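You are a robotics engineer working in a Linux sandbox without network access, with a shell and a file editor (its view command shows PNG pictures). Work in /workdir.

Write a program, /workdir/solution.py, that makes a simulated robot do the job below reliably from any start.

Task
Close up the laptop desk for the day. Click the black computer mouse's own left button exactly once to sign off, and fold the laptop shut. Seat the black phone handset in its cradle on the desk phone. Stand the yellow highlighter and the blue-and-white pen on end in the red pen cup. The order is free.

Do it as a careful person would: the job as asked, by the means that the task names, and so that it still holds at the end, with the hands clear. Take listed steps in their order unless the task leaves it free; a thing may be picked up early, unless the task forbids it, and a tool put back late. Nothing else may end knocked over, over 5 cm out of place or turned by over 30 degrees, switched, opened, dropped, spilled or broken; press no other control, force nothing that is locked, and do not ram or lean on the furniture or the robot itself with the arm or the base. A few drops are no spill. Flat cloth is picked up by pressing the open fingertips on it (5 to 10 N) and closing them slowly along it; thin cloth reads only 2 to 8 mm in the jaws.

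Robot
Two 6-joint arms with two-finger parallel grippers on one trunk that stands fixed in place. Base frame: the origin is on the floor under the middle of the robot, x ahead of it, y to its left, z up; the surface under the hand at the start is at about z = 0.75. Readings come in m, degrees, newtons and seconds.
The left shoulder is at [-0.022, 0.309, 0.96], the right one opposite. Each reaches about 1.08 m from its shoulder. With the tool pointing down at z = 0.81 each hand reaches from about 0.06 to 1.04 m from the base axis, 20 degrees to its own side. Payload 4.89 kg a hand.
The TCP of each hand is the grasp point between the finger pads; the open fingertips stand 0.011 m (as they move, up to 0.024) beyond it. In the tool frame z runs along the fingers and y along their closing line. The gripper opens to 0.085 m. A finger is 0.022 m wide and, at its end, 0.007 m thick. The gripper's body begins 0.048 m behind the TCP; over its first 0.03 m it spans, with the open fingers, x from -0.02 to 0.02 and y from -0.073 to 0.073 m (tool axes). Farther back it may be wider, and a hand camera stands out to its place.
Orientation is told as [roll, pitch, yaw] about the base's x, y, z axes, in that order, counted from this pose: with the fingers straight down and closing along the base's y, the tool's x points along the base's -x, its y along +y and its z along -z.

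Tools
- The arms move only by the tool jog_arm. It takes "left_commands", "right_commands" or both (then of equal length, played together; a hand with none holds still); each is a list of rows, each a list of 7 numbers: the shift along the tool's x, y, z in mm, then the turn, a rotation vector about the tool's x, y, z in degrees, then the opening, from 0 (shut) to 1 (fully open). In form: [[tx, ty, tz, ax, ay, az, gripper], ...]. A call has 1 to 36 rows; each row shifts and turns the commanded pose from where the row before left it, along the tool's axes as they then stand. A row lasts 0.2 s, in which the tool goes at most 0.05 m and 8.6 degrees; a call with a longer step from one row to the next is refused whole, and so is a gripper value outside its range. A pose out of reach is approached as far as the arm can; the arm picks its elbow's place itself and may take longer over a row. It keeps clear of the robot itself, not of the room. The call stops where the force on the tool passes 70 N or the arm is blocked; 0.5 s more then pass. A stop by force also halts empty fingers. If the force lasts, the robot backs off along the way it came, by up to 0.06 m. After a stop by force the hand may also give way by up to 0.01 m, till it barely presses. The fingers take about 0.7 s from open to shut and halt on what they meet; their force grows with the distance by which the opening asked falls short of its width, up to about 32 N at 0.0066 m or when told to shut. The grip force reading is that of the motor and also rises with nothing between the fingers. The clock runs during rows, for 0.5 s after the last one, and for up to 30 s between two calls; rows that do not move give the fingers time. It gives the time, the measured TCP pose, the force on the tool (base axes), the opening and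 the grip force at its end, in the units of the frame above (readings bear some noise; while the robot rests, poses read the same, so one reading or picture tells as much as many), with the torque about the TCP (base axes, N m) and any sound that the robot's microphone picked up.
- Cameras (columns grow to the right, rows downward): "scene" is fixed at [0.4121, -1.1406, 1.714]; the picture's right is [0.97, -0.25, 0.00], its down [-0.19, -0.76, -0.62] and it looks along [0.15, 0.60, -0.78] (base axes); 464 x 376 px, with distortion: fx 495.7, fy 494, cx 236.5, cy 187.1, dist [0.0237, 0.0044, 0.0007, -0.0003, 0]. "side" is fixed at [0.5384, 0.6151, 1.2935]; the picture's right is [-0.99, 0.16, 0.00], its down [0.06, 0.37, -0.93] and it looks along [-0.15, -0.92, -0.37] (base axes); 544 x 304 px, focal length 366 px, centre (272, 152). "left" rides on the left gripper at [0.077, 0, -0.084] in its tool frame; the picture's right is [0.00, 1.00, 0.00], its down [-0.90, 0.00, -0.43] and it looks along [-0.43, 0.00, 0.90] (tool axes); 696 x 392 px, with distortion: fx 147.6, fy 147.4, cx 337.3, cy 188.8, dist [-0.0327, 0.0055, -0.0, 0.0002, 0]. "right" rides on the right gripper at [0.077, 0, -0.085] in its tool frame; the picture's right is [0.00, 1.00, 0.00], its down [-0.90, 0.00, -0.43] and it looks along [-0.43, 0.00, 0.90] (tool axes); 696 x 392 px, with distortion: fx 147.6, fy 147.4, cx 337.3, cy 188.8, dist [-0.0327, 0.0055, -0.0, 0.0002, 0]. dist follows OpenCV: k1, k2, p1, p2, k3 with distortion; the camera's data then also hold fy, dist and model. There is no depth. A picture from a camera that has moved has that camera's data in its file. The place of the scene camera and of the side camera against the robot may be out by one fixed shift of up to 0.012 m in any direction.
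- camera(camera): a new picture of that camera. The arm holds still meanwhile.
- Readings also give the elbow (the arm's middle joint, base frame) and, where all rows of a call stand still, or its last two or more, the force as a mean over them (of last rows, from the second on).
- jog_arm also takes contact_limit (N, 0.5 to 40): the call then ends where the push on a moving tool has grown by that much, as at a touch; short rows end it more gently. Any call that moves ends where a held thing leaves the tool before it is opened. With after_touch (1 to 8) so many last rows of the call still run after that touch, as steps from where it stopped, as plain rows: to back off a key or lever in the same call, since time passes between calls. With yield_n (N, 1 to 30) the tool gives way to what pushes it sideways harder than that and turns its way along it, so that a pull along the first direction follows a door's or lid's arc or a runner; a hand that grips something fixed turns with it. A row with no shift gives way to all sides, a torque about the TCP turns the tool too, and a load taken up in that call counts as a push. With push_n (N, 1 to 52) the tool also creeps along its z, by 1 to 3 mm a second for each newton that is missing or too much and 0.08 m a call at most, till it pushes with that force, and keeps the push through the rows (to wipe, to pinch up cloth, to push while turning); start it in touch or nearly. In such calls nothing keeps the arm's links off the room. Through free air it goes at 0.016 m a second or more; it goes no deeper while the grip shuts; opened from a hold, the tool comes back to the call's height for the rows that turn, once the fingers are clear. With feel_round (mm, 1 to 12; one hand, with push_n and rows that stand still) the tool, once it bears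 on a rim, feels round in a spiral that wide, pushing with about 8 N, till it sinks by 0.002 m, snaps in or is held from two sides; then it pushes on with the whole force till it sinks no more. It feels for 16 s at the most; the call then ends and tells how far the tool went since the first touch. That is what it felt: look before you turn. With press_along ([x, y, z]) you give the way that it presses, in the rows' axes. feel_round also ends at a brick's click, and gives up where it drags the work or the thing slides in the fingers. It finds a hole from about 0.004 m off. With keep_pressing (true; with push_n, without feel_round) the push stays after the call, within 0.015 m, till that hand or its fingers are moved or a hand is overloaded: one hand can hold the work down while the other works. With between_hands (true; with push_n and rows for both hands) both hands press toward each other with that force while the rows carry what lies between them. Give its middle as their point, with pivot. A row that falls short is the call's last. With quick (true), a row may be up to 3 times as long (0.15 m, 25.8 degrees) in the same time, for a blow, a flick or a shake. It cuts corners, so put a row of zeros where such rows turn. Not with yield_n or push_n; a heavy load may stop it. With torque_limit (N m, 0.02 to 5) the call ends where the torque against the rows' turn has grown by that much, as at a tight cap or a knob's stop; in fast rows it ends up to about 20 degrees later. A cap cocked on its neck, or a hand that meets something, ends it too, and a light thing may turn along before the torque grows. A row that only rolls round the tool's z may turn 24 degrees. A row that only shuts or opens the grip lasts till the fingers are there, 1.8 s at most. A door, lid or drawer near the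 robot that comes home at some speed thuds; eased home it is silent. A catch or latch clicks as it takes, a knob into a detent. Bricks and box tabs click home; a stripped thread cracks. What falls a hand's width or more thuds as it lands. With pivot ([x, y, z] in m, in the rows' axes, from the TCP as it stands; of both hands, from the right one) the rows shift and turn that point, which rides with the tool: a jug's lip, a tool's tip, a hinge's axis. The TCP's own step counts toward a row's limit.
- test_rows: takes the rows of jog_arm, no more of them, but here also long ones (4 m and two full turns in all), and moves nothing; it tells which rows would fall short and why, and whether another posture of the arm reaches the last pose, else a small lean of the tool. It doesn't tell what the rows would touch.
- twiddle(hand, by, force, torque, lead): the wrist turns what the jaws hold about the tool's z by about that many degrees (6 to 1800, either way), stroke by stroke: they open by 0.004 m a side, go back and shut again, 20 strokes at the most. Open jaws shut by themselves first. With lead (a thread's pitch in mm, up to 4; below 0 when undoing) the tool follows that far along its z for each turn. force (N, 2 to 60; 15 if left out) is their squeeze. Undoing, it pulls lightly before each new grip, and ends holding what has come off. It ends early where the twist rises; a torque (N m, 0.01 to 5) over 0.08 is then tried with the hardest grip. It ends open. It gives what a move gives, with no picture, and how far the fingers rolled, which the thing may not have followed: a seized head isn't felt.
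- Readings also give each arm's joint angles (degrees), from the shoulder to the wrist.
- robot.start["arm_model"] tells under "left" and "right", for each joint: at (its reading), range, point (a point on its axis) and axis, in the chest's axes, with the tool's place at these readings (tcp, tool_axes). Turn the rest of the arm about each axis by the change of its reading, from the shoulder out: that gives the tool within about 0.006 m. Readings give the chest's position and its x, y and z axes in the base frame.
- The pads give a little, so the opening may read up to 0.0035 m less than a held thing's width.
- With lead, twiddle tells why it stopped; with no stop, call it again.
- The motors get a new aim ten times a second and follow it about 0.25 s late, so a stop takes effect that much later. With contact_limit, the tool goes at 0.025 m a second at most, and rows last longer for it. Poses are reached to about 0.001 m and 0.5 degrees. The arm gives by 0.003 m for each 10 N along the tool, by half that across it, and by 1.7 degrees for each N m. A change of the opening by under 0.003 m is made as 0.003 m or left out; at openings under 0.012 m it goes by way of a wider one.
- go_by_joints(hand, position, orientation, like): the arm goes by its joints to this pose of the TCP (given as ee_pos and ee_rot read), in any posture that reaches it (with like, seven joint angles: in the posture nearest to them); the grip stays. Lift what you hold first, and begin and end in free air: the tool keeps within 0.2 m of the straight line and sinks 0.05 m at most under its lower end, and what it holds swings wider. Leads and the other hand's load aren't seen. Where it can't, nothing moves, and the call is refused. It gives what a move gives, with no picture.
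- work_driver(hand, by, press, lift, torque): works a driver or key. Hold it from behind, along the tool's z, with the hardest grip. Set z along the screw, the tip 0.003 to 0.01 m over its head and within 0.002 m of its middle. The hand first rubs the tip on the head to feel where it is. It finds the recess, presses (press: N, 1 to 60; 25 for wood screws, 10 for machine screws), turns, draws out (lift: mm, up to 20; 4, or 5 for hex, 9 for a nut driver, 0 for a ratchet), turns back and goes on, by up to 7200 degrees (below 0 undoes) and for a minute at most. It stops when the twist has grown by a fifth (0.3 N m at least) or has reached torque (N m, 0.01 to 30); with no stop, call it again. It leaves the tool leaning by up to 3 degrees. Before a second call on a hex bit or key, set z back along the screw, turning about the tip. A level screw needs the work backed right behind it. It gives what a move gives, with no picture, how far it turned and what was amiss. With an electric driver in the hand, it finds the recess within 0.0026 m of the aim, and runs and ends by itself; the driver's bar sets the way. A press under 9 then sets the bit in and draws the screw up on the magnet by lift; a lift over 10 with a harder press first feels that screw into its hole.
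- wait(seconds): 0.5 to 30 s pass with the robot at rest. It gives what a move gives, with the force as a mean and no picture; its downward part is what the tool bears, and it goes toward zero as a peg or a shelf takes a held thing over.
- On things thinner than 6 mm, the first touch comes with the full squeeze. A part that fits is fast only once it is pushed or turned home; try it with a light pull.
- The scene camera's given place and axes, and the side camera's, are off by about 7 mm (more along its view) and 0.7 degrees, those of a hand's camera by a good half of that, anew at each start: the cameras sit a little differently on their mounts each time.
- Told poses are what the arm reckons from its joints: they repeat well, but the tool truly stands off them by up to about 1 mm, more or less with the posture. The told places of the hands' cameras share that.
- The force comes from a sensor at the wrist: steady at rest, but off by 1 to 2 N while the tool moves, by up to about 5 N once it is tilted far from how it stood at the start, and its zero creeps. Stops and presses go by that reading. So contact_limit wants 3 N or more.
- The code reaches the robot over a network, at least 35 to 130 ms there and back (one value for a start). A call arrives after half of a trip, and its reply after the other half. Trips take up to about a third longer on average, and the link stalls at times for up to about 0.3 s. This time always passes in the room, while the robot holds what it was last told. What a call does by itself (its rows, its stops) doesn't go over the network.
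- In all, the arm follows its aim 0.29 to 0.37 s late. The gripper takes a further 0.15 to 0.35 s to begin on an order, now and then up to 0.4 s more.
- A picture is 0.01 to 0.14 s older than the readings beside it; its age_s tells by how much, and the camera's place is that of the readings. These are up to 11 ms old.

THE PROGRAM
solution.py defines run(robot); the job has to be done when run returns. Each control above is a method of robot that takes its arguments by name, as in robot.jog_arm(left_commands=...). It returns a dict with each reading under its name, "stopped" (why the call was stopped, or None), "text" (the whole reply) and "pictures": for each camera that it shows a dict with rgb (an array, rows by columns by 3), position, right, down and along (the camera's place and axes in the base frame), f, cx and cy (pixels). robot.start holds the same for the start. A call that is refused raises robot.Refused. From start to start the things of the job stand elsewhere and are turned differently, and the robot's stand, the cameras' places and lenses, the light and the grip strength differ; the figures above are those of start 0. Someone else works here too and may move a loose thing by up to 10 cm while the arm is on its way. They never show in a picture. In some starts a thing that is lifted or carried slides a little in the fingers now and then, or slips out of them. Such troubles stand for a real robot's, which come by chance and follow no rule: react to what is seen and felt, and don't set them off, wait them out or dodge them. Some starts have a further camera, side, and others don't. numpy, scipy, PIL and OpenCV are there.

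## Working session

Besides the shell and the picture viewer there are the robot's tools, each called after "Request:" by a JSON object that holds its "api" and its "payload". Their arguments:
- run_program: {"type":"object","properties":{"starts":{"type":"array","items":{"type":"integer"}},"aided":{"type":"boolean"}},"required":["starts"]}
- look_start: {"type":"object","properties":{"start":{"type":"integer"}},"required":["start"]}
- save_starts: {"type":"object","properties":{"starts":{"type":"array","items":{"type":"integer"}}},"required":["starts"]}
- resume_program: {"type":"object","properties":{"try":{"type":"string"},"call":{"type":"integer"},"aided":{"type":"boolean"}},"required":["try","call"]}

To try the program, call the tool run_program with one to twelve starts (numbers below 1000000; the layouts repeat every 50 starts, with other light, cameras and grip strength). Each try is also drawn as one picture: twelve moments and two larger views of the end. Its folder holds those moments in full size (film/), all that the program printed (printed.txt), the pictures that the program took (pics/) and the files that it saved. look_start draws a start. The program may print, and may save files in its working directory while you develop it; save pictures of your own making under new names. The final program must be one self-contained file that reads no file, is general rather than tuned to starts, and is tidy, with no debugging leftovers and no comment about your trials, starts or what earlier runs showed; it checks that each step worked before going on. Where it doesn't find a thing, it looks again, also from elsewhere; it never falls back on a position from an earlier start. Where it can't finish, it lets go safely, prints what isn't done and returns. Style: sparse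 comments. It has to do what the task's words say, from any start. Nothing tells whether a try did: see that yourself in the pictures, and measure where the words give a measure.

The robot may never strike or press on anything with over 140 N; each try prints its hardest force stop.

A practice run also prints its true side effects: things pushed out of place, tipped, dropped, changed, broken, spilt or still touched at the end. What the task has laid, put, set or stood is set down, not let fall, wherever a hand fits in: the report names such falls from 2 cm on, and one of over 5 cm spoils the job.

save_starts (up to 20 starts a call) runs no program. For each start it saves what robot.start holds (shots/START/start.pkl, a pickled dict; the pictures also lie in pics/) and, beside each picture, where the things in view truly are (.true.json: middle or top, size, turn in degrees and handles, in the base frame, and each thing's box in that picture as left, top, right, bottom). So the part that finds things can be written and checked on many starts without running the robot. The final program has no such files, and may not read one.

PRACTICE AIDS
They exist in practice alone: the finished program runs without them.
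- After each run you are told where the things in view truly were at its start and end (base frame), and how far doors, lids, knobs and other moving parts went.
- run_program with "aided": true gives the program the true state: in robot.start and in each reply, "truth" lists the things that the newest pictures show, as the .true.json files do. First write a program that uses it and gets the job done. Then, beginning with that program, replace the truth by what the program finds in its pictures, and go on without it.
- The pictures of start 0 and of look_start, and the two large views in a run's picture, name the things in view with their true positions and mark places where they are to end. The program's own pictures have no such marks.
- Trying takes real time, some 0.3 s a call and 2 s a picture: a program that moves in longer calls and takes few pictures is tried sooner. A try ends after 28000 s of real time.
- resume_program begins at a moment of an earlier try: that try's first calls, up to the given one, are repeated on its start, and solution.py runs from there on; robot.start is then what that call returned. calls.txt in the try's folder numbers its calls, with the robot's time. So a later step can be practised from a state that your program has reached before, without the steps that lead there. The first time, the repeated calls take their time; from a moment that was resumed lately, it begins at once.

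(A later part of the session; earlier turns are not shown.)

```bash
cd /workdir && ls -la . src tools 2>/dev/null; cat build.sh; cat src/core.py
```

```text
.:
total 84
drwxr-xr-x 10 agent agent  4096 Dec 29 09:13 .
drwxr-xr-x 22 root  root   4096 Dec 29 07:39 ..
-rwxr-xr-x  1 agent agent    84 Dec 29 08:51 build.sh
drwxr-xr-x  2 agent agent  4096 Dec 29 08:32 exp
drwxr-xr-x  2 agent agent  4096 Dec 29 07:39 pics
drwxr-xr-x 20 agent agent  4096 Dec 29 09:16 runs
drwxr-xr-x 42 agent agent  4096 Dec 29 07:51 shots
-rw-r--r--  1 agent agent 34957 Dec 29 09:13 solution.py
drwxr-xr-x  2 agent agent  4096 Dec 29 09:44 src
drwxr-xr-x  3 agent agent  4096 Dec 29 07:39 start0
drwxr-xr-x  2 agent agent  4096 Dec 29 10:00 tools
drwxr-xr-x  2 agent agent  4096 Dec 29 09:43 v

src:
total 64
drwxr-xr-x  2 agent agent  4096 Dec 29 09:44 .
drwxr-xr-x 10 agent agent  4096 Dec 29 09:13 ..
-rw-r--r--  1 agent agent 12566 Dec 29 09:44 core.py
-rw-r--r--  1 agent agent  2612 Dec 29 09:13 fake_eye.py
-rw-r--r--  1 agent agent 19810 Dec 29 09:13 job.py
-rw-r--r--  1 agent agent  6630 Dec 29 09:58 view.py
-rw-r--r--  1 agent agent  7864 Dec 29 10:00 vision.py

tools:
total 48
drwxr-xr-x  2 agent agent 4096 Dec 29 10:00 .
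drwxr-xr-x 10 agent agent 4096 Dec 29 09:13 ..
-rw-r--r--  1 agent agent 3369 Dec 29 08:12 ba.py
-rw-r--r--  1 agent agent 3809 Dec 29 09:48 dims.py
-rw-r--r--  1 agent agent 2511 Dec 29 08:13 geo.py
-rw-r--r--  1 agent agent 1696 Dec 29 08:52 mock.py
-rw-r--r--  1 agent agent  332 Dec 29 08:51 mockrun.py
-rw-r--r--  1 agent agent  692 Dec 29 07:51 mont.py
-rw-r--r--  1 agent agent  518 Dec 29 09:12 runs.py
-rw-r--r--  1 agent agent 1023 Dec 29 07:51 tab.py
-rw-r--r--  1 agent agent 2763 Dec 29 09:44 vt.py
-rw-r--r--  1 agent agent 1320 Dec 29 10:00 vtest.py
#!/bin/sh
cd /workdir; cat src/core.py src/${1:-vision}.py src/job.py > solution.py
"""Closes up the laptop desk with the right arm: mouse click, laptop lid, handset, highlighter and pen."""
from itertools import combinations, product

import cv2
import numpy as np
from scipy.ndimage import maximum_filter
from scipy.optimize import least_squares
from scipy.spatial.transform import Rotation

X, Y, UP = np.eye(3)
DESK = 0.75
norm = np.linalg.norm


class Setback(Exception):
    """A step did not work and may be tried again."""


# ---------------------------------------------------------------- poses

def turn(axis, degrees):
    return Rotation.from_rotvec(np.radians(degrees) * np.asarray(axis, float)).as_matrix()


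def level(degrees):
    return turn(UP, degrees)[:, 0]


def bearing(v):
    return np.degrees(np.arctan2(v[1], v[0]))


def pose(R=np.eye(3), p=(0, 0, 0)):
    T = np.eye(4)
    T[:3, :3], T[:3, 3] = R, p
    return T


def placed(x, y, z, yaw):
    return pose(turn(UP, yaw), (x, y, z))


def shifted(T, v):
    T = T.copy()
    T[..., :3, 3] += v
    return T


def apply(T, points):
    return np.asarray(points) @ T[:3, :3].T + T[:3, 3]


def pointing(heading, tilt=0, roll=0):
    """Tool axes with the fingers tilted from straight down toward the heading."""
    return turn(UP, heading) @ turn(Y, 180 - tilt) @ turn(UP, roll)


def line(A, B, step=0.02, swing=4.0):
    spin = Rotation.from_matrix(A[:3, :3].T @ B[:3, :3]).as_rotvec()
    n = int(np.ceil(max(norm(B[:3, 3] - A[:3, 3]) / step, np.degrees(norm(spin)) / swing, 1)))
    s = np.linspace(0, 1, n + 1)[:, None]
    path = shifted(np.repeat(A[None], n + 1, 0), s * (B[:3, 3] - A[:3, 3]))
    path[:, :3, :3] = A[:3, :3] @ Rotation.from_rotvec(s * spin).as_matrix()
    return path


def sweep(A, B, bulge, long_way):
    """From A to B, turning about the vertical by the short or the long way, and bowed out by bulge."""
    q = Rotation.from_matrix(B[:3, :3] @ A[:3, :3].T).as_quat(canonical=True)
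    yaw = 2 * np.arctan2(q[2], q[3])
    lean = Rotation.from_matrix(turn(UP, -np.degrees(yaw)) @ B[:3, :3] @ A[:3, :3].T).as_rotvec()
    yaw -= long_way * np.copysign(2 * np.pi, yaw)
    way = B[:3, 3] - A[:3, 3]
    n = int(np.ceil(max((norm(way) + np.pi * norm(bulge)) / 0.02, np.degrees(np.hypot(yaw, norm(lean))) / 4, 1)))
    s = np.linspace(0, 1, n + 1)[:, None]
    path = shifted(np.repeat(A[None], n + 1, 0), s * way + np.sin(np.pi * s) * bulge)
    path[:, :3, :3] = (Rotation.from_rotvec(s * yaw * UP) * Rotation.from_rotvec(s * lean)).as_matrix() @ A[:3, :3]
    return path


# ---------------------------------------------------------------- shapes

class Box:
    def __init__(self, frame, low, high):
        low, high = np.array(low, float), np.array(high, float)
        self.inverse = np.linalg.inv(frame @ pose(p=(low + high) / 2))
        self.half = (high - low) / 2

    def distance(self, points):
        d = abs(apply(self.inverse, points)) - self.half
        return norm(np.maximum(d, 0), axis=-1) + np.minimum(d.max(-1), 0)


class Cup:
    FLOOR, RIM, FOOT_RADIUS, RIM_RADIUS = DESK + 0.007, DESK + 0.105, 0.030, 0.0417

    def __init__(self, xy, hollow=False):
        self.xy, self.hollow = np.array(xy[:2]), hollow

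    @classmethod
    def radius(cls, z):
        return np.interp(z, (DESK, cls.RIM), (cls.FOOT_RADIUS, cls.RIM_RADIUS))

    def distance(self, points):
        out = norm(points[..., :2] - self.xy, axis=-1) - self.radius(points[..., 2])
        out = abs(out) if self.hollow else np.maximum(out, 0)
        return np.hypot(out, np.maximum(points[..., 2] - self.RIM, 0)) - 0.0015


def balls(T, half, radius):
    """Spheres that fill a box."""
    ticks = [np.linspace(radius - h, h - radius, int(np.ceil(max(h - radius, 0) / radius)) + 1) for h in half]
    centres = apply(T, list(product(*ticks)))
    return np.c_[centres, np.full(len(centres), radius)]


# ---------------------------------------------------------------- the arm

FULL_WIDTH = 0.085
UPPER_ARM, FOREARM, ARM_OFFSET, WRIST, HAND = 0.425, 0.392, 0.134, 0.1, 0.242
JOINT_LOW = np.array([-150, -80, 8, -55, 15, -172])
JOINT_HIGH = np.array([150, 100, 160, 262, 165, 172])


def fingertip(width):
    """How far the fingertips stand beyond the TCP."""
    return np.sqrt(0.0575 ** 2 - (width / 2 - 0.0055) ** 2) - 0.033


def hand_balls(width):
    a, e = width / 2, fingertip(width)
    knuckle = 0.8 * (1 - width / FULL_WIDTH) - 0.12
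    crank = np.array([0.0306 + 0.0317 * np.cos(knuckle), -0.0835 + 0.0317 * np.sin(knuckle)])
    outer, inner = np.array([a + 0.0257, e - 0.051]), np.array([a + 0.0077, e - 0.0445])
    side = [(x, a + 0.0035, e - d, 0.0037) for x in (-0.0078, 0.0078) for d in (0.003, 0.012, 0.021, 0.030)]
    side += [(x, *(inner + s * (outer - inner)), 0.007) for x in (-0.007, 0.007) for s in (0, 0.5, 1)]
    side += [(x, *(outer + s * (crank - outer)), 0.009) for x in (-0.006, 0.006) for s in (0.35, 0.7, 1)]
    side += [(x, *(inner + s * ((0.013, -0.078) - inner)), 0.007) for x in (-0.013, 0.013) for s in (0, 0.35, 0.7)]
    side += [(0, 0.018, -0.085, 0.027), (-0.04, 0.007, -0.092, 0.016), (-0.04, 0.007, -0.11, 0.016)]
    middle = [(0, 0, z, 0.041) for z in (-0.115, -0.14, -0.165)] + [(0, 0, z, 0.046) for z in (-0.195, -0.225, -0.255)]
    middle += [(0.083, 0, -0.099, 0.026), (0.055, 0, -0.11, 0.014)]
    return np.vstack([side, np.array(side) * (1, -1, 1, 1), middle])


def solve_joints(T, base):
    """Joint angles and link spheres of the elbow-up posture for a batch of tool poses."""
    z = T[:, :3, 2]
    w = T[:, :3, 3] - HAND * z - base
    pan = np.arctan2(w[:, 1], w[:, 0]) - np.arcsin(ARM_OFFSET / np.maximum(norm(w[:, :2], axis=1), ARM_OFFSET))
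    ahead = np.stack([np.cos(pan), np.sin(pan), 0 * pan], 1)
    left = np.cross(UP, ahead)
    pitch = np.arctan2(-(z * ahead).sum(1), -z[:, 2])
    link = np.cos(pitch)[:, None] * ahead - np.sin(pitch)[:, None] * UP
    end = w - WRIST * link - ARM_OFFSET * left
    bend = np.arccos(np.clip(((end ** 2).sum(1) - UPPER_ARM ** 2 - FOREARM ** 2) / (2 * UPPER_ARM * FOREARM), -1, 1))
    lift = np.arctan2((end * ahead).sum(1), end[:, 2]) - np.arctan2(FOREARM * np.sin(bend),
                                                                    UPPER_ARM + FOREARM * np.cos(bend))
    roll = np.arctan2((T[:, :3, 1] * link).sum(1), -(T[:, :3, 0] * link).sum(1))
    yaw = np.arccos(np.clip((z * left).sum(1), -1, 1))
    q = np.degrees(np.stack([pan, lift, bend, lift + bend - pitch, yaw, roll], 1))
    q[:, 3] = (q[:, 3] + 76) % 360 - 76
    elbow = UPPER_ARM * (np.sin(lift)[:, None] * ahead + np.cos(lift)[:, None] * UP)
    parts = [(elbow * s + 0.138 * left, 0.06) for s in np.linspace(0, 1, 8)]
    parts += [(elbow + s * left, 0.065) for s in (0.07, 0)]
    parts += [(elbow + (end - elbow) * s + 0.007 * left, 0.05 - 0.01 * s) for s in np.linspace(0.12, 0.88, 7)]
    parts += [(end + s * left, 0.041) for s in (-0.02, 0.01, 0.045)]
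    parts += [(w - s * link + t * left, 0.044) for s, t in ((0.1, -0.05), (0.1, -0.015), (0.1, 0.02), (0.05, 0), (-0.015, 0))]
    return q, np.stack([c for c, _ in parts], 1) + base, np.array([r for _, r in parts])


class Arm:
    """The right arm, with the obstacles that it has to keep clear of."""

    def __init__(self, robot):
        self.robot, self.reply = robot, robot.start
        self.base = np.add(robot.start["chest position"], robot.start["arm_model"]["right"]["point"][0])
        self.opening = FULL_WIDTH
        self.load = np.zeros((0, 4))
        self.obstacles = {
            "stand": [Box(pose(), (-0.3, -0.65, 0), (0.2, 0.65, 0.8)), Box(pose(), (-0.2, -0.06, 0), (0.04, 0.06, 2))],
            "desk": [Box(pose(), (-1, -2, 0), (2, 2, DESK))]}

    @property
    def pose(self):
        return self.pose_of("right")

    @property
    def force(self):
        return np.array(self.reply["right_ft_force"])

    @property
    def width(self):
        return self.reply["right_width"]

    def pose_of(self, hand):
        R = Rotation.from_euler("xyz", self.reply[hand + "_ee_rot"], degrees=True).as_matrix()
        return pose(R @ pointing(0), self.reply[hand + "_ee_pos"])

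    def clearance(self, T, opening=None, load=None, ignore=(), extra=()):
        """Free room at each tool pose; being 5 degrees from a joint's limit counts as 1 cm."""
        T = np.asarray(T)
        hand = np.vstack([hand_balls(self.opening if opening is None else opening),
                          self.load if load is None else load])
        q, links, link_radii = solve_joints(T, self.base)
        room = 0.002 * np.minimum(q - JOINT_LOW, JOINT_HIGH - q).min(1)
        ok = room > 0
        centres = np.concatenate([hand[:, :3] @ T[ok, :3, :3].transpose(0, 2, 1) + T[ok, None, :3, 3], links[ok]], 1)
        radii = np.r_[hand[:, 3], link_radii]
        shapes = [s for name, group in self.obstacles.items() if name not in ignore for s in group] + list(extra)
        for shape in shapes:
            room[ok] = np.minimum(room[ok], (shape.distance(centres) - radii).min(1))
        low = np.nonzero(hand[:, 2] > -0.17)[0]
        own = np.concatenate([links[ok, :19], np.broadcast_to(self.base - 0.08 * UP, (ok.sum(), 1, 3))], 1)
        gaps = norm(centres[:, low, None] - own[:, None], axis=3) - hand[low, 3, None] - np.r_[link_radii[:19], 0.09]
        room[ok] = np.minimum(room[ok], gaps.min((1, 2), initial=1) - 0.005)
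        return room

    def path_clearance(self, path, **options):
        if len(path) > 1 and abs(np.diff(solve_joints(path, self.base)[0], axis=0)).max() > 25:
            return -1
        return self.clearance(path, **options).min()

    def effort(self, T):
        """The largest joint move that leads to each pose."""
        return abs(solve_joints(np.asarray(T), self.base)[0] - solve_joints(self.pose[None], self.base)[0]).max(1)

    def route(self, goal, start=None, **options):
        """The lowest clear path to the goal, or None."""
        start = self.pose if start is None else start
        ends = self.clearance([start, goal], **options)
        if ends[1] < 0.002:
            return None
        best, best_room = None, min(0.006, ends.min() - 0.001)
        low = min(start[2, 3], goal[2, 3])
        ways = [(rise, bulge) for rise in (0, 0.04, 0.08, 0.13, 0.19, 0.26)
                for bulge in [0 * X] + [r * level(a) for r in (0.06, 0.13) for a in range(0, 360, 60)]]
        for rise, bulge in sorted(ways, key=lambda way: way[0] + 0.6 * norm(way[1])):
            A, B = (shifted(T, max(low + rise - T[2, 3], 0) * UP) for T in (start, goal))
            for long_way in (False, True):
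                path = np.concatenate([line(start, A)[:-1], sweep(A, B, bulge, long_way), line(B, goal)[1:]])
                room = self.path_clearance(path, **options)
                if room >= min(0.018, ends.min() - 0.001):
                    return path
                if room > best_room:
                    best, best_room = path, room
        return best

    def jog(self, rows, hand="right", **options):
        """Plays rows of shifts and turns; false if a call was stopped."""
        grip = self.opening / FULL_WIDTH if hand == "right" else 1
        rows = [[float(v) for v in (*row, grip)] for row in rows]
        for i in range(0, len(rows), 36):
            self.reply = self.robot.jog_arm(**{hand + "_commands": rows[i:i + 36]}, **options)
            if self.reply["stopped"]:
                return False
        return True

    def follow(self, path, hand="right", **options):
        steps = np.linalg.inv(path[:-1]) @ path[1:]
        spins = Rotation.from_matrix(steps[:, :3, :3]).as_rotvec(degrees=True)
        return self.jog(np.c_[1000 * steps[:, :3, 3], spins], hand, **options)

    def move(self, goal, step=0.02, **options):
        return self.follow(line(self.pose, goal, step), **options)

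    def travel(self, goal):
        path = self.route(goal)
        if path is None:
            raise Setback("no clear way")
        if not self.follow(path[np.r_[0:len(path) - 1:2, -1]]):
            raise Setback("stopped on the way: " + self.reply["stopped"])
        if norm(self.pose[:3, 3] - goal[:3, 3]) > 0.01:
            raise Setback("the arm fell short")

    def settle(self, goal):
        for _ in range(2):
            if norm(self.pose[:3, 3] - goal[:3, 3]) > 0.0008:
                self.move(goal)

    def feel(self, shift, limit, step=0.001):
        """Moves by shift till a touch; true if there was one."""
        return not self.move(shifted(self.pose, shift), step, contact_limit=limit)

    def grip(self, opening):
        self.opening = opening
        self.jog([[0] * 6])
```

```bash
cd /workdir && cat src/view.py; cat src/vision.py
```

```text
# ---------------------------------------------------------------- pictures

def corners(half):
    return np.array(list(product((-1, 1), repeat=3))) * half


def hand_parts(width):
    """Convex pieces that cover the gripper, in the tool's frame."""
    a, e = width / 2, fingertip(width)
    finger = [(0.011, a, e), (0.011, a + 0.008, e), (0.011, a + 0.013, e - 0.04), (0.011, a, e - 0.04)]
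    links = [(0.013, a, e - 0.04), (0.013, a + 0.033, e - 0.05), (0.02, 0.005, -0.08), (0.013, 0.072, -0.084)]
    body = [(0.027, 0.028, -0.061), (0.027, -0.028, -0.061), (0.04, 0.04, -0.11), (0.04, -0.04, -0.11)]
    return [np.vstack([part * (x, y, 1) for x in (1, -1)]) for part in np.array([finger, links, body]) for y in (1, -1)]


class View:
    """A picture of the hand's camera, split into layers that read NaN where the gripper is in the way."""

    def __init__(self, picture, tool, width, mount):
        axes = np.transpose([picture["right"], picture["down"], picture["along"]])
        self.told = pose(Rotation.from_matrix(axes).as_matrix(), picture["position"])
        self.tool, self.mount = tool, mount
        self.focal = np.array([picture["f"], picture.get("fy", picture["f"])])
        self.centre = np.array([picture["cx"], picture["cy"]])
        self.lens = picture.get("dist", np.zeros(5))
        rgb = picture["rgb"].astype(np.float32)
        self.shape = rgb.shape[:2]
        hidden = np.zeros(self.shape, np.uint8)
        for part in hand_parts(width):
            cv2.fillConvexPoly(hidden, cv2.convexHull(np.int32(self.project(apply(tool, part)))), 1)
        hidden = cv2.dilate(hidden, np.ones((5, 5))) > 0
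        grey = rgb.mean(2)
        plain = ~hidden & (np.ptp(rgb, axis=2) < 0.2 * grey)
        rgb /= np.median(rgb[plain & (grey >= np.percentile(grey[plain], 80))], axis=0)
        rgb[hidden] = np.nan
        (r, g, b), light = rgb.transpose(2, 0, 1), rgb.mean(2)
        self.layers = {"log": np.log(light + 0.05), "dark": (0.78 - np.sqrt(light)) / 0.16, "pale": (light - 0.1) / 0.15,
                       "red": ((r - np.maximum(g, b)) / (r + 0.2) - 0.05) / 0.15,
                       "yellow": ((np.minimum(r, g) - b) / (g + 0.3) - 0.08) / 0.15,
                       "blue": ((b - np.maximum(r, g)) / (b + 0.2) - 0.04) / 0.12}

    @property
    def camera(self):
        return self.told @ self.mount

    @property
    def origin(self):
        return self.camera[:3, 3]

    def ideal(self, points):
        local = apply(np.linalg.inv(self.camera), points)
        return local[..., :2] / np.maximum(local[..., 2:], 1e-4)

    def project(self, points):
        xy = self.ideal(points)
        square = np.minimum((xy ** 2).sum(-1, keepdims=True), 12)
        k1, k2, p1, p2, k3 = self.lens
        scale = 1 + square * (k1 + square * (k2 + square * k3)) + 2 * (xy @ (p2, p1))[..., None]
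        return np.clip((xy * scale + square * (p2, p1)) * self.focal + self.centre, -4000, 4000)

    def read(self, layer, pixels):
        grid = np.float32(pixels).reshape(-1, pixels.shape[-2], 2)
        return cv2.remap(self.layers[layer], grid, None, cv2.INTER_LINEAR, borderValue=np.nan).reshape(pixels.shape[:-1])

    def sample(self, layer, points):
        return self.read(layer, self.project(points))

    def covered(self, points, margin):
        """The pixels behind a convex body, grown or shrunk by a margin."""
        mask = np.zeros(self.shape, np.uint8)
        if abs(self.ideal(points)).max() < 20:
            cv2.fillPoly(mask, [np.int32(self.project(contour(points, self.ideal, 200)[0]) + 0.5)], 1)
        return (cv2.dilate if margin > 0 else cv2.erode)(mask, np.ones((2 * abs(margin) + 1,) * 2)) > 0


class Grid:
    """A level sheet of points."""

    def __init__(self, low, high, step):
        self.low, self.step = np.array(low), step
        self.xy = np.stack(np.meshgrid(*(np.arange(a, b, step) for a, b in zip(low, high))), -1)

    def at(self, z):
        return np.dstack([self.xy, np.full(self.xy.shape[:2], z)])

    def point(self, cell, z):
        return np.r_[self.low + self.step * np.asarray(cell), z]


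def matches(views):
    """Spots on the desk that two views share, each as placed by either view."""
    grid, z = Grid((0.15, -0.95), (1.05, 0.25), 0.002), DESK + 0.015
    sheets = []
    for view in views:
        sheet = view.sample("log", grid.at(z))
        seen = np.isfinite(sheet) & (norm(grid.xy - view.origin[:2], axis=2) < 1.5 * (view.origin[2] - z))
        sheet = cv2.GaussianBlur(np.nan_to_num(sheet), (0, 0), 0.8)
        sheet = np.uint8(np.clip(128 + 110 * (sheet - cv2.GaussianBlur(sheet, (0, 0), 6)), 0, 255))
        sheets.append((sheet, cv2.erode(np.uint8(seen), np.ones((17, 17)))))
    for i, j in combinations(range(len(views)), 2):
        (A, seen_a), (B, seen_b) = sheets[i], sheets[j]
        a = cv2.goodFeaturesToTrack(A, 120, 0.08, 6, mask=seen_a & seen_b, blockSize=7)
        if a is None:
            continue
        b = cv2.calcOpticalFlowPyrLK(A, B, a, None, winSize=(15, 15), maxLevel=2)[0]
        back = cv2.calcOpticalFlowPyrLK(B, A, b, None, winSize=(15, 15), maxLevel=2)[0]
        for p, q, r in zip(a[:, 0], b[:, 0], back[:, 0]):
            if norm(p - r) < 0.3 and norm(p - q) < 10:
                patches = cv2.getRectSubPix(A, (13, 13), p), cv2.getRectSubPix(B, (13, 13), q)
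                if cv2.matchTemplate(*patches, cv2.TM_CCOEFF_NORMED)[0, 0] > 0.85:
                    yield (views[i].told, views[j].told), (apply(np.linalg.inv(views[i].camera), grid.point(p, z)),
                                                           apply(np.linalg.inv(views[j].camera), grid.point(q, z)))


def nudge(x):
    """A pose from a shift in mm and a turn in degrees."""
    return pose(Rotation.from_rotvec(x[3:], degrees=True).as_matrix(), np.divide(x[:3], 1000))


def find_mount(views):
    """How the camera sits on the hand: the offset at which the rays to shared spots meet."""
    pairs = list(matches(views))
    if len(pairs) < 20:
        return np.eye(4)
    told, rays = (np.array(column) for column in zip(*pairs))
    rays /= norm(rays, axis=2, keepdims=True)

    def misses(x):
        cameras = told @ nudge(x)
        u, v = np.einsum("nkij,nkj->kni", cameras[..., :3, :3], rays)
        base = cameras[:, 1, :3, 3] - cameras[:, 0, :3, 3]
        gap = (np.cross(u, v) * base).sum(1) / np.hypot(norm(np.cross(base, u), axis=1), norm(np.cross(base, v), axis=1))
        return np.r_[gap / 0.0014, x[:3] / 4, x[3:] / 0.4]

    rough = least_squares(misses, np.zeros(6), loss="soft_l1", f_scale=3).x
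    return nudge(least_squares(misses, rough, loss="cauchy").x)


# ---------------------------------------------------------------- finding things

SHIFT_X, SHIFT_Y, SHIFT_Z, TIP_X, TIP_Y, SPIN = np.eye(6)
ON_DESK = np.array([SHIFT_X, SHIFT_Y, SPIN])


def block(low, high, radius=0):
    """Points that span a box with rounded edges."""
    core = np.array(list(product(*zip(np.add(low, radius), np.subtract(high, radius)))), float)
    out = np.array([d / norm(d) for d in product((-1, 0, 1), repeat=3) if any(d)])
    return (core[:, None] + radius * out).reshape(-1, 3) if radius else core


def rings(*sections):
    """Level ellipses, each given as height, half length and half width."""
    return np.array([level(a) * (rx, ry, 0) + z * UP for z, rx, ry in sections for a in range(0, 360, 15)])


def contour(points, flatten, count):
    """Even steps round the outline of a convex body, and the outward normals in the flattened picture."""
    ring = points[cv2.convexHull(np.float32(flatten(points)), returnPoints=False)[:, 0]]
    ring = np.vstack([ring, ring[:1]])
    run = np.r_[0, np.cumsum(norm(np.diff(flatten(ring), axis=0), axis=1))]
    ticks = (np.arange(count) + 0.5 + np.array([[0], [-0.1], [0.1]])) * run[-1] / count
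    spots, before, after = np.stack([np.interp(ticks, run, column) for column in ring.T], -1)
    tangent = flatten(after) - flatten(before)
    return spots, tangent[:, ::-1] * (1, -1) / np.maximum(norm(tangent, axis=1, keepdims=True), 1e-9)


def evidence(inner, outer):
    """Positive where an outline parts a thing from its ground, negative where the thing is missing."""
    return np.clip(inner - outer, -1, 1) - np.clip(1 - inner, 0, 1)


def top_view(views, layer, grid, low, high):
    """A layer between two heights as seen from above; a dark thing has to be dark in every view."""
    levels = [grid.at(DESK + z) for z in np.linspace(low, high, 3 + int((high - low) / 0.04))[1:-1]]
    values = np.array([view.sample(layer, points) for view, points in product(views, levels)])
    if layer in ("dark", "off mat"):
        return np.fmin.reduce(values)
    weights = np.isfinite(values) / np.array([norm(points - view.origin, axis=2) ** 4 for view, points in product(views, levels)])
    total = weights.sum(0)
    return np.float32((weights * np.nan_to_num(values)).sum(0) / np.where(total > 0, total, np.nan))


def search(views, parts, grid, yaws, count):
    """The likeliest places of a thing on the desk, judged by its outline as seen from above."""
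    total = np.zeros((len(yaws), *grid.xy.shape[:2]), np.float32)
    for points, layer in parts:
        pad = int(norm(points[:, :2], axis=1).max() / grid.step) + 4
        sheet = np.pad(top_view(views, layer, grid, points[:, 2].min(), points[:, 2].max()), pad, constant_values=np.nan)
        shifts = np.lib.stride_tricks.sliding_window_view(sheet, total.shape[1:])
        inset = min(1.5, np.ptp(points[:, :2], axis=0).min() / grid.step / 2)
        for score, yaw in zip(total, yaws):
            spots, normals = contour(points @ turn(UP, yaw).T, lambda p: p[:, :2], 24)
            inner, outer = (np.rint(spots[:, :2] / grid.step + d * normals).astype(int) + pad for d in (-inset, 2))
            score += np.nan_to_num(evidence(shifts[inner[:, 1], inner[:, 0]], shifts[outer[:, 1], outer[:, 0]])).mean(0)
    peaks = np.argwhere(total == maximum_filter(total, (5, 7, 7)))
    peaks = peaks[np.argsort(-total[tuple(peaks.T)])[:count]]
    return [placed(*grid.xy[row, column], DESK, yaws[k]) for k, row, column in peaks]


def profiles(views, parts, T, ticks):
    """What each view shows across the outline of each part, at these distances in pixels."""
    for view, (points, layer) in product(views, parts):
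        points = apply(T, points)
        if abs(view.ideal(points)).max() < 6:
            size = norm(np.ptp(view.project(points), axis=0))
            spots, normals = contour(points, view.project, int(np.clip(size, 8, 120)))
            values = view.read(layer, view.project(spots)[:, None] + ticks[:, None] * normals[:, None])
            seen = np.isfinite(values[:, abs(ticks) < 2]).all(1)
            if seen.any():
                yield view, spots[seen], normals[seen], values[seen]


def support(views, parts, T):
    """How well the pictures bear out a pose, from -0.3 to 1; a part that no view shows counts as 0."""
    scores = []
    for part in parts:
        found = [evidence(*values.T) for *_, values in profiles(views, [part], T, np.array([-1.5, 1.5]))]
        scores.append(sum(max(e.sum(), -0.3 * len(e)) for e in found) / (sum(map(len, found)) + 3))
    return np.mean(scores)


def fit(views, parts, T, moves=ON_DESK, reaches=(3, 2, 1.2, 0.7, 0.4)):
    """Moves a thing, in its own frame, till its outlines lie on the edges in the pictures."""
    steps = np.array(list(product((0, -0.33, 0.33, -0.67, 0.67, -1, 1), repeat=len(moves))))
    for reach in reaches:
        middle = int(12 * reach) + 8
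        trials = [T @ nudge(move) @ np.linalg.inv(T) for move in moves]
        rates, gains = [], []
        for view, spots, normals, values in profiles(views, parts, T, np.arange(-middle - 4, middle + 5) / 4):
            shifts = view.project(np.array([apply(trial, spots) for trial in trials])) - view.project(spots)
            rates.append((shifts * normals).sum(2).T)
            slope = np.nan_to_num((values[:, :-8] - values[:, 8:]) * np.clip(values[:, :-8], 0, 1))
            gains.append(slope / np.maximum(abs(slope).max(1, keepdims=True), 1))
        if not rates:
            break
        rates, gains = np.vstack(rates), np.vstack(gains)
        tries = reach * steps @ np.linalg.inv(np.linalg.cholesky(rates.T @ rates / len(rates) + 0.01 * np.eye(len(moves))))
        cells = np.clip(np.rint(4 * tries @ rates.T).astype(int) + middle, 0, 2 * middle)
        T = T @ nudge(tries[gains[np.arange(len(gains)), cells].sum(1).argmax()] @ moves)
    return T


def locate(views, parts, grid, yaws, count=8):
    """The best supported pose of a thing on the desk, and its support."""
    rough = [fit(views, parts, T, reaches=(4, 2)) for T in search(views, parts, grid, yaws, count)]
    T = fit(views, parts, max(rough, key=lambda T: support(views, parts, T)))
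    return T, support(views, parts, T)


CUP_LOOK = [(rings((0, 0.031, 0.031), (0.1035, 0.0426, 0.0426)), "red")]
DOME = rings(*((0.014 + 0.0187 * np.sin(a), 0.0536 * np.cos(a), 0.0307 * np.cos(a)) for a in np.linspace(-0.7, 1.3, 7)))
MOUSE_LOOK = [(DOME, "on mat"), (DOME, "off mat")]
MAT = np.vstack([rings((0.003, 0.04, 0.04)) + corner for corner in block((-0.05, -0.07, 0), (0.05, 0.07, 0))[::2]])
LAPTOP_LOOK = [(block((-0.106, -0.174, 0), (0.111, 0.174, 0.013)), "dark")]
LID_LOOK = [(block((-0.215, -0.175, 0), (0, 0.175, 0.005)), "dark")]
HANDSET_LOOK = [(block((-0.0117, -0.0216, -0.002), (0.0117, 0.0216, 0.148), 0.007), "dark")]
HIGHLIGHTER_LOOK = [(block((-0.0107, -0.012, 0), (0.0395, 0.012, 0.0145)), "yellow"), (block((-0.04, -0.012, 0), (-0.0107, 0.012, 0.0145)), "dark")]
PEN_LOOK = [(block((0.0238, -0.0048, 0.004), (0.07, 0.0048, 0.006)), "blue"), (block((-0.059, -0.004, 0.004), (0.0238, 0.004, 0.006)), "pale")]
DISPLAY = np.array([(x, y, z) for x, z in ((0.0395, 0.0792), (0.0626, 0.0891)) for y in (-0.1285, -0.0385)])
PHONE_LOOK = [(block((-0.0862, -0.03, 0), (0.0805, 0.0301, 0.042)), "dark"), (DISPLAY, "pale"),
              (rings((0.0703, 0.0043, 0.0043)) + (0.0159, -0.1216, 0), "pale")]


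def split_at_mat(views, mat):
    for view in views:
        inside = view.covered(apply(mat, MAT), -3) & np.isfinite(view.layers["log"])
        log, share = (cv2.GaussianBlur(np.float32(np.where(inside, a, 0)), (0, 0), 4) for a in (view.layers["log"], 1))
        view.layers["on mat"] = np.where(inside, 3 + (view.layers["log"] - log / (share + 1e-6)) / 0.13, np.nan)
        view.layers["off mat"] = np.where(view.covered(apply(mat, MAT), 2), np.nan, view.layers["dark"])
```

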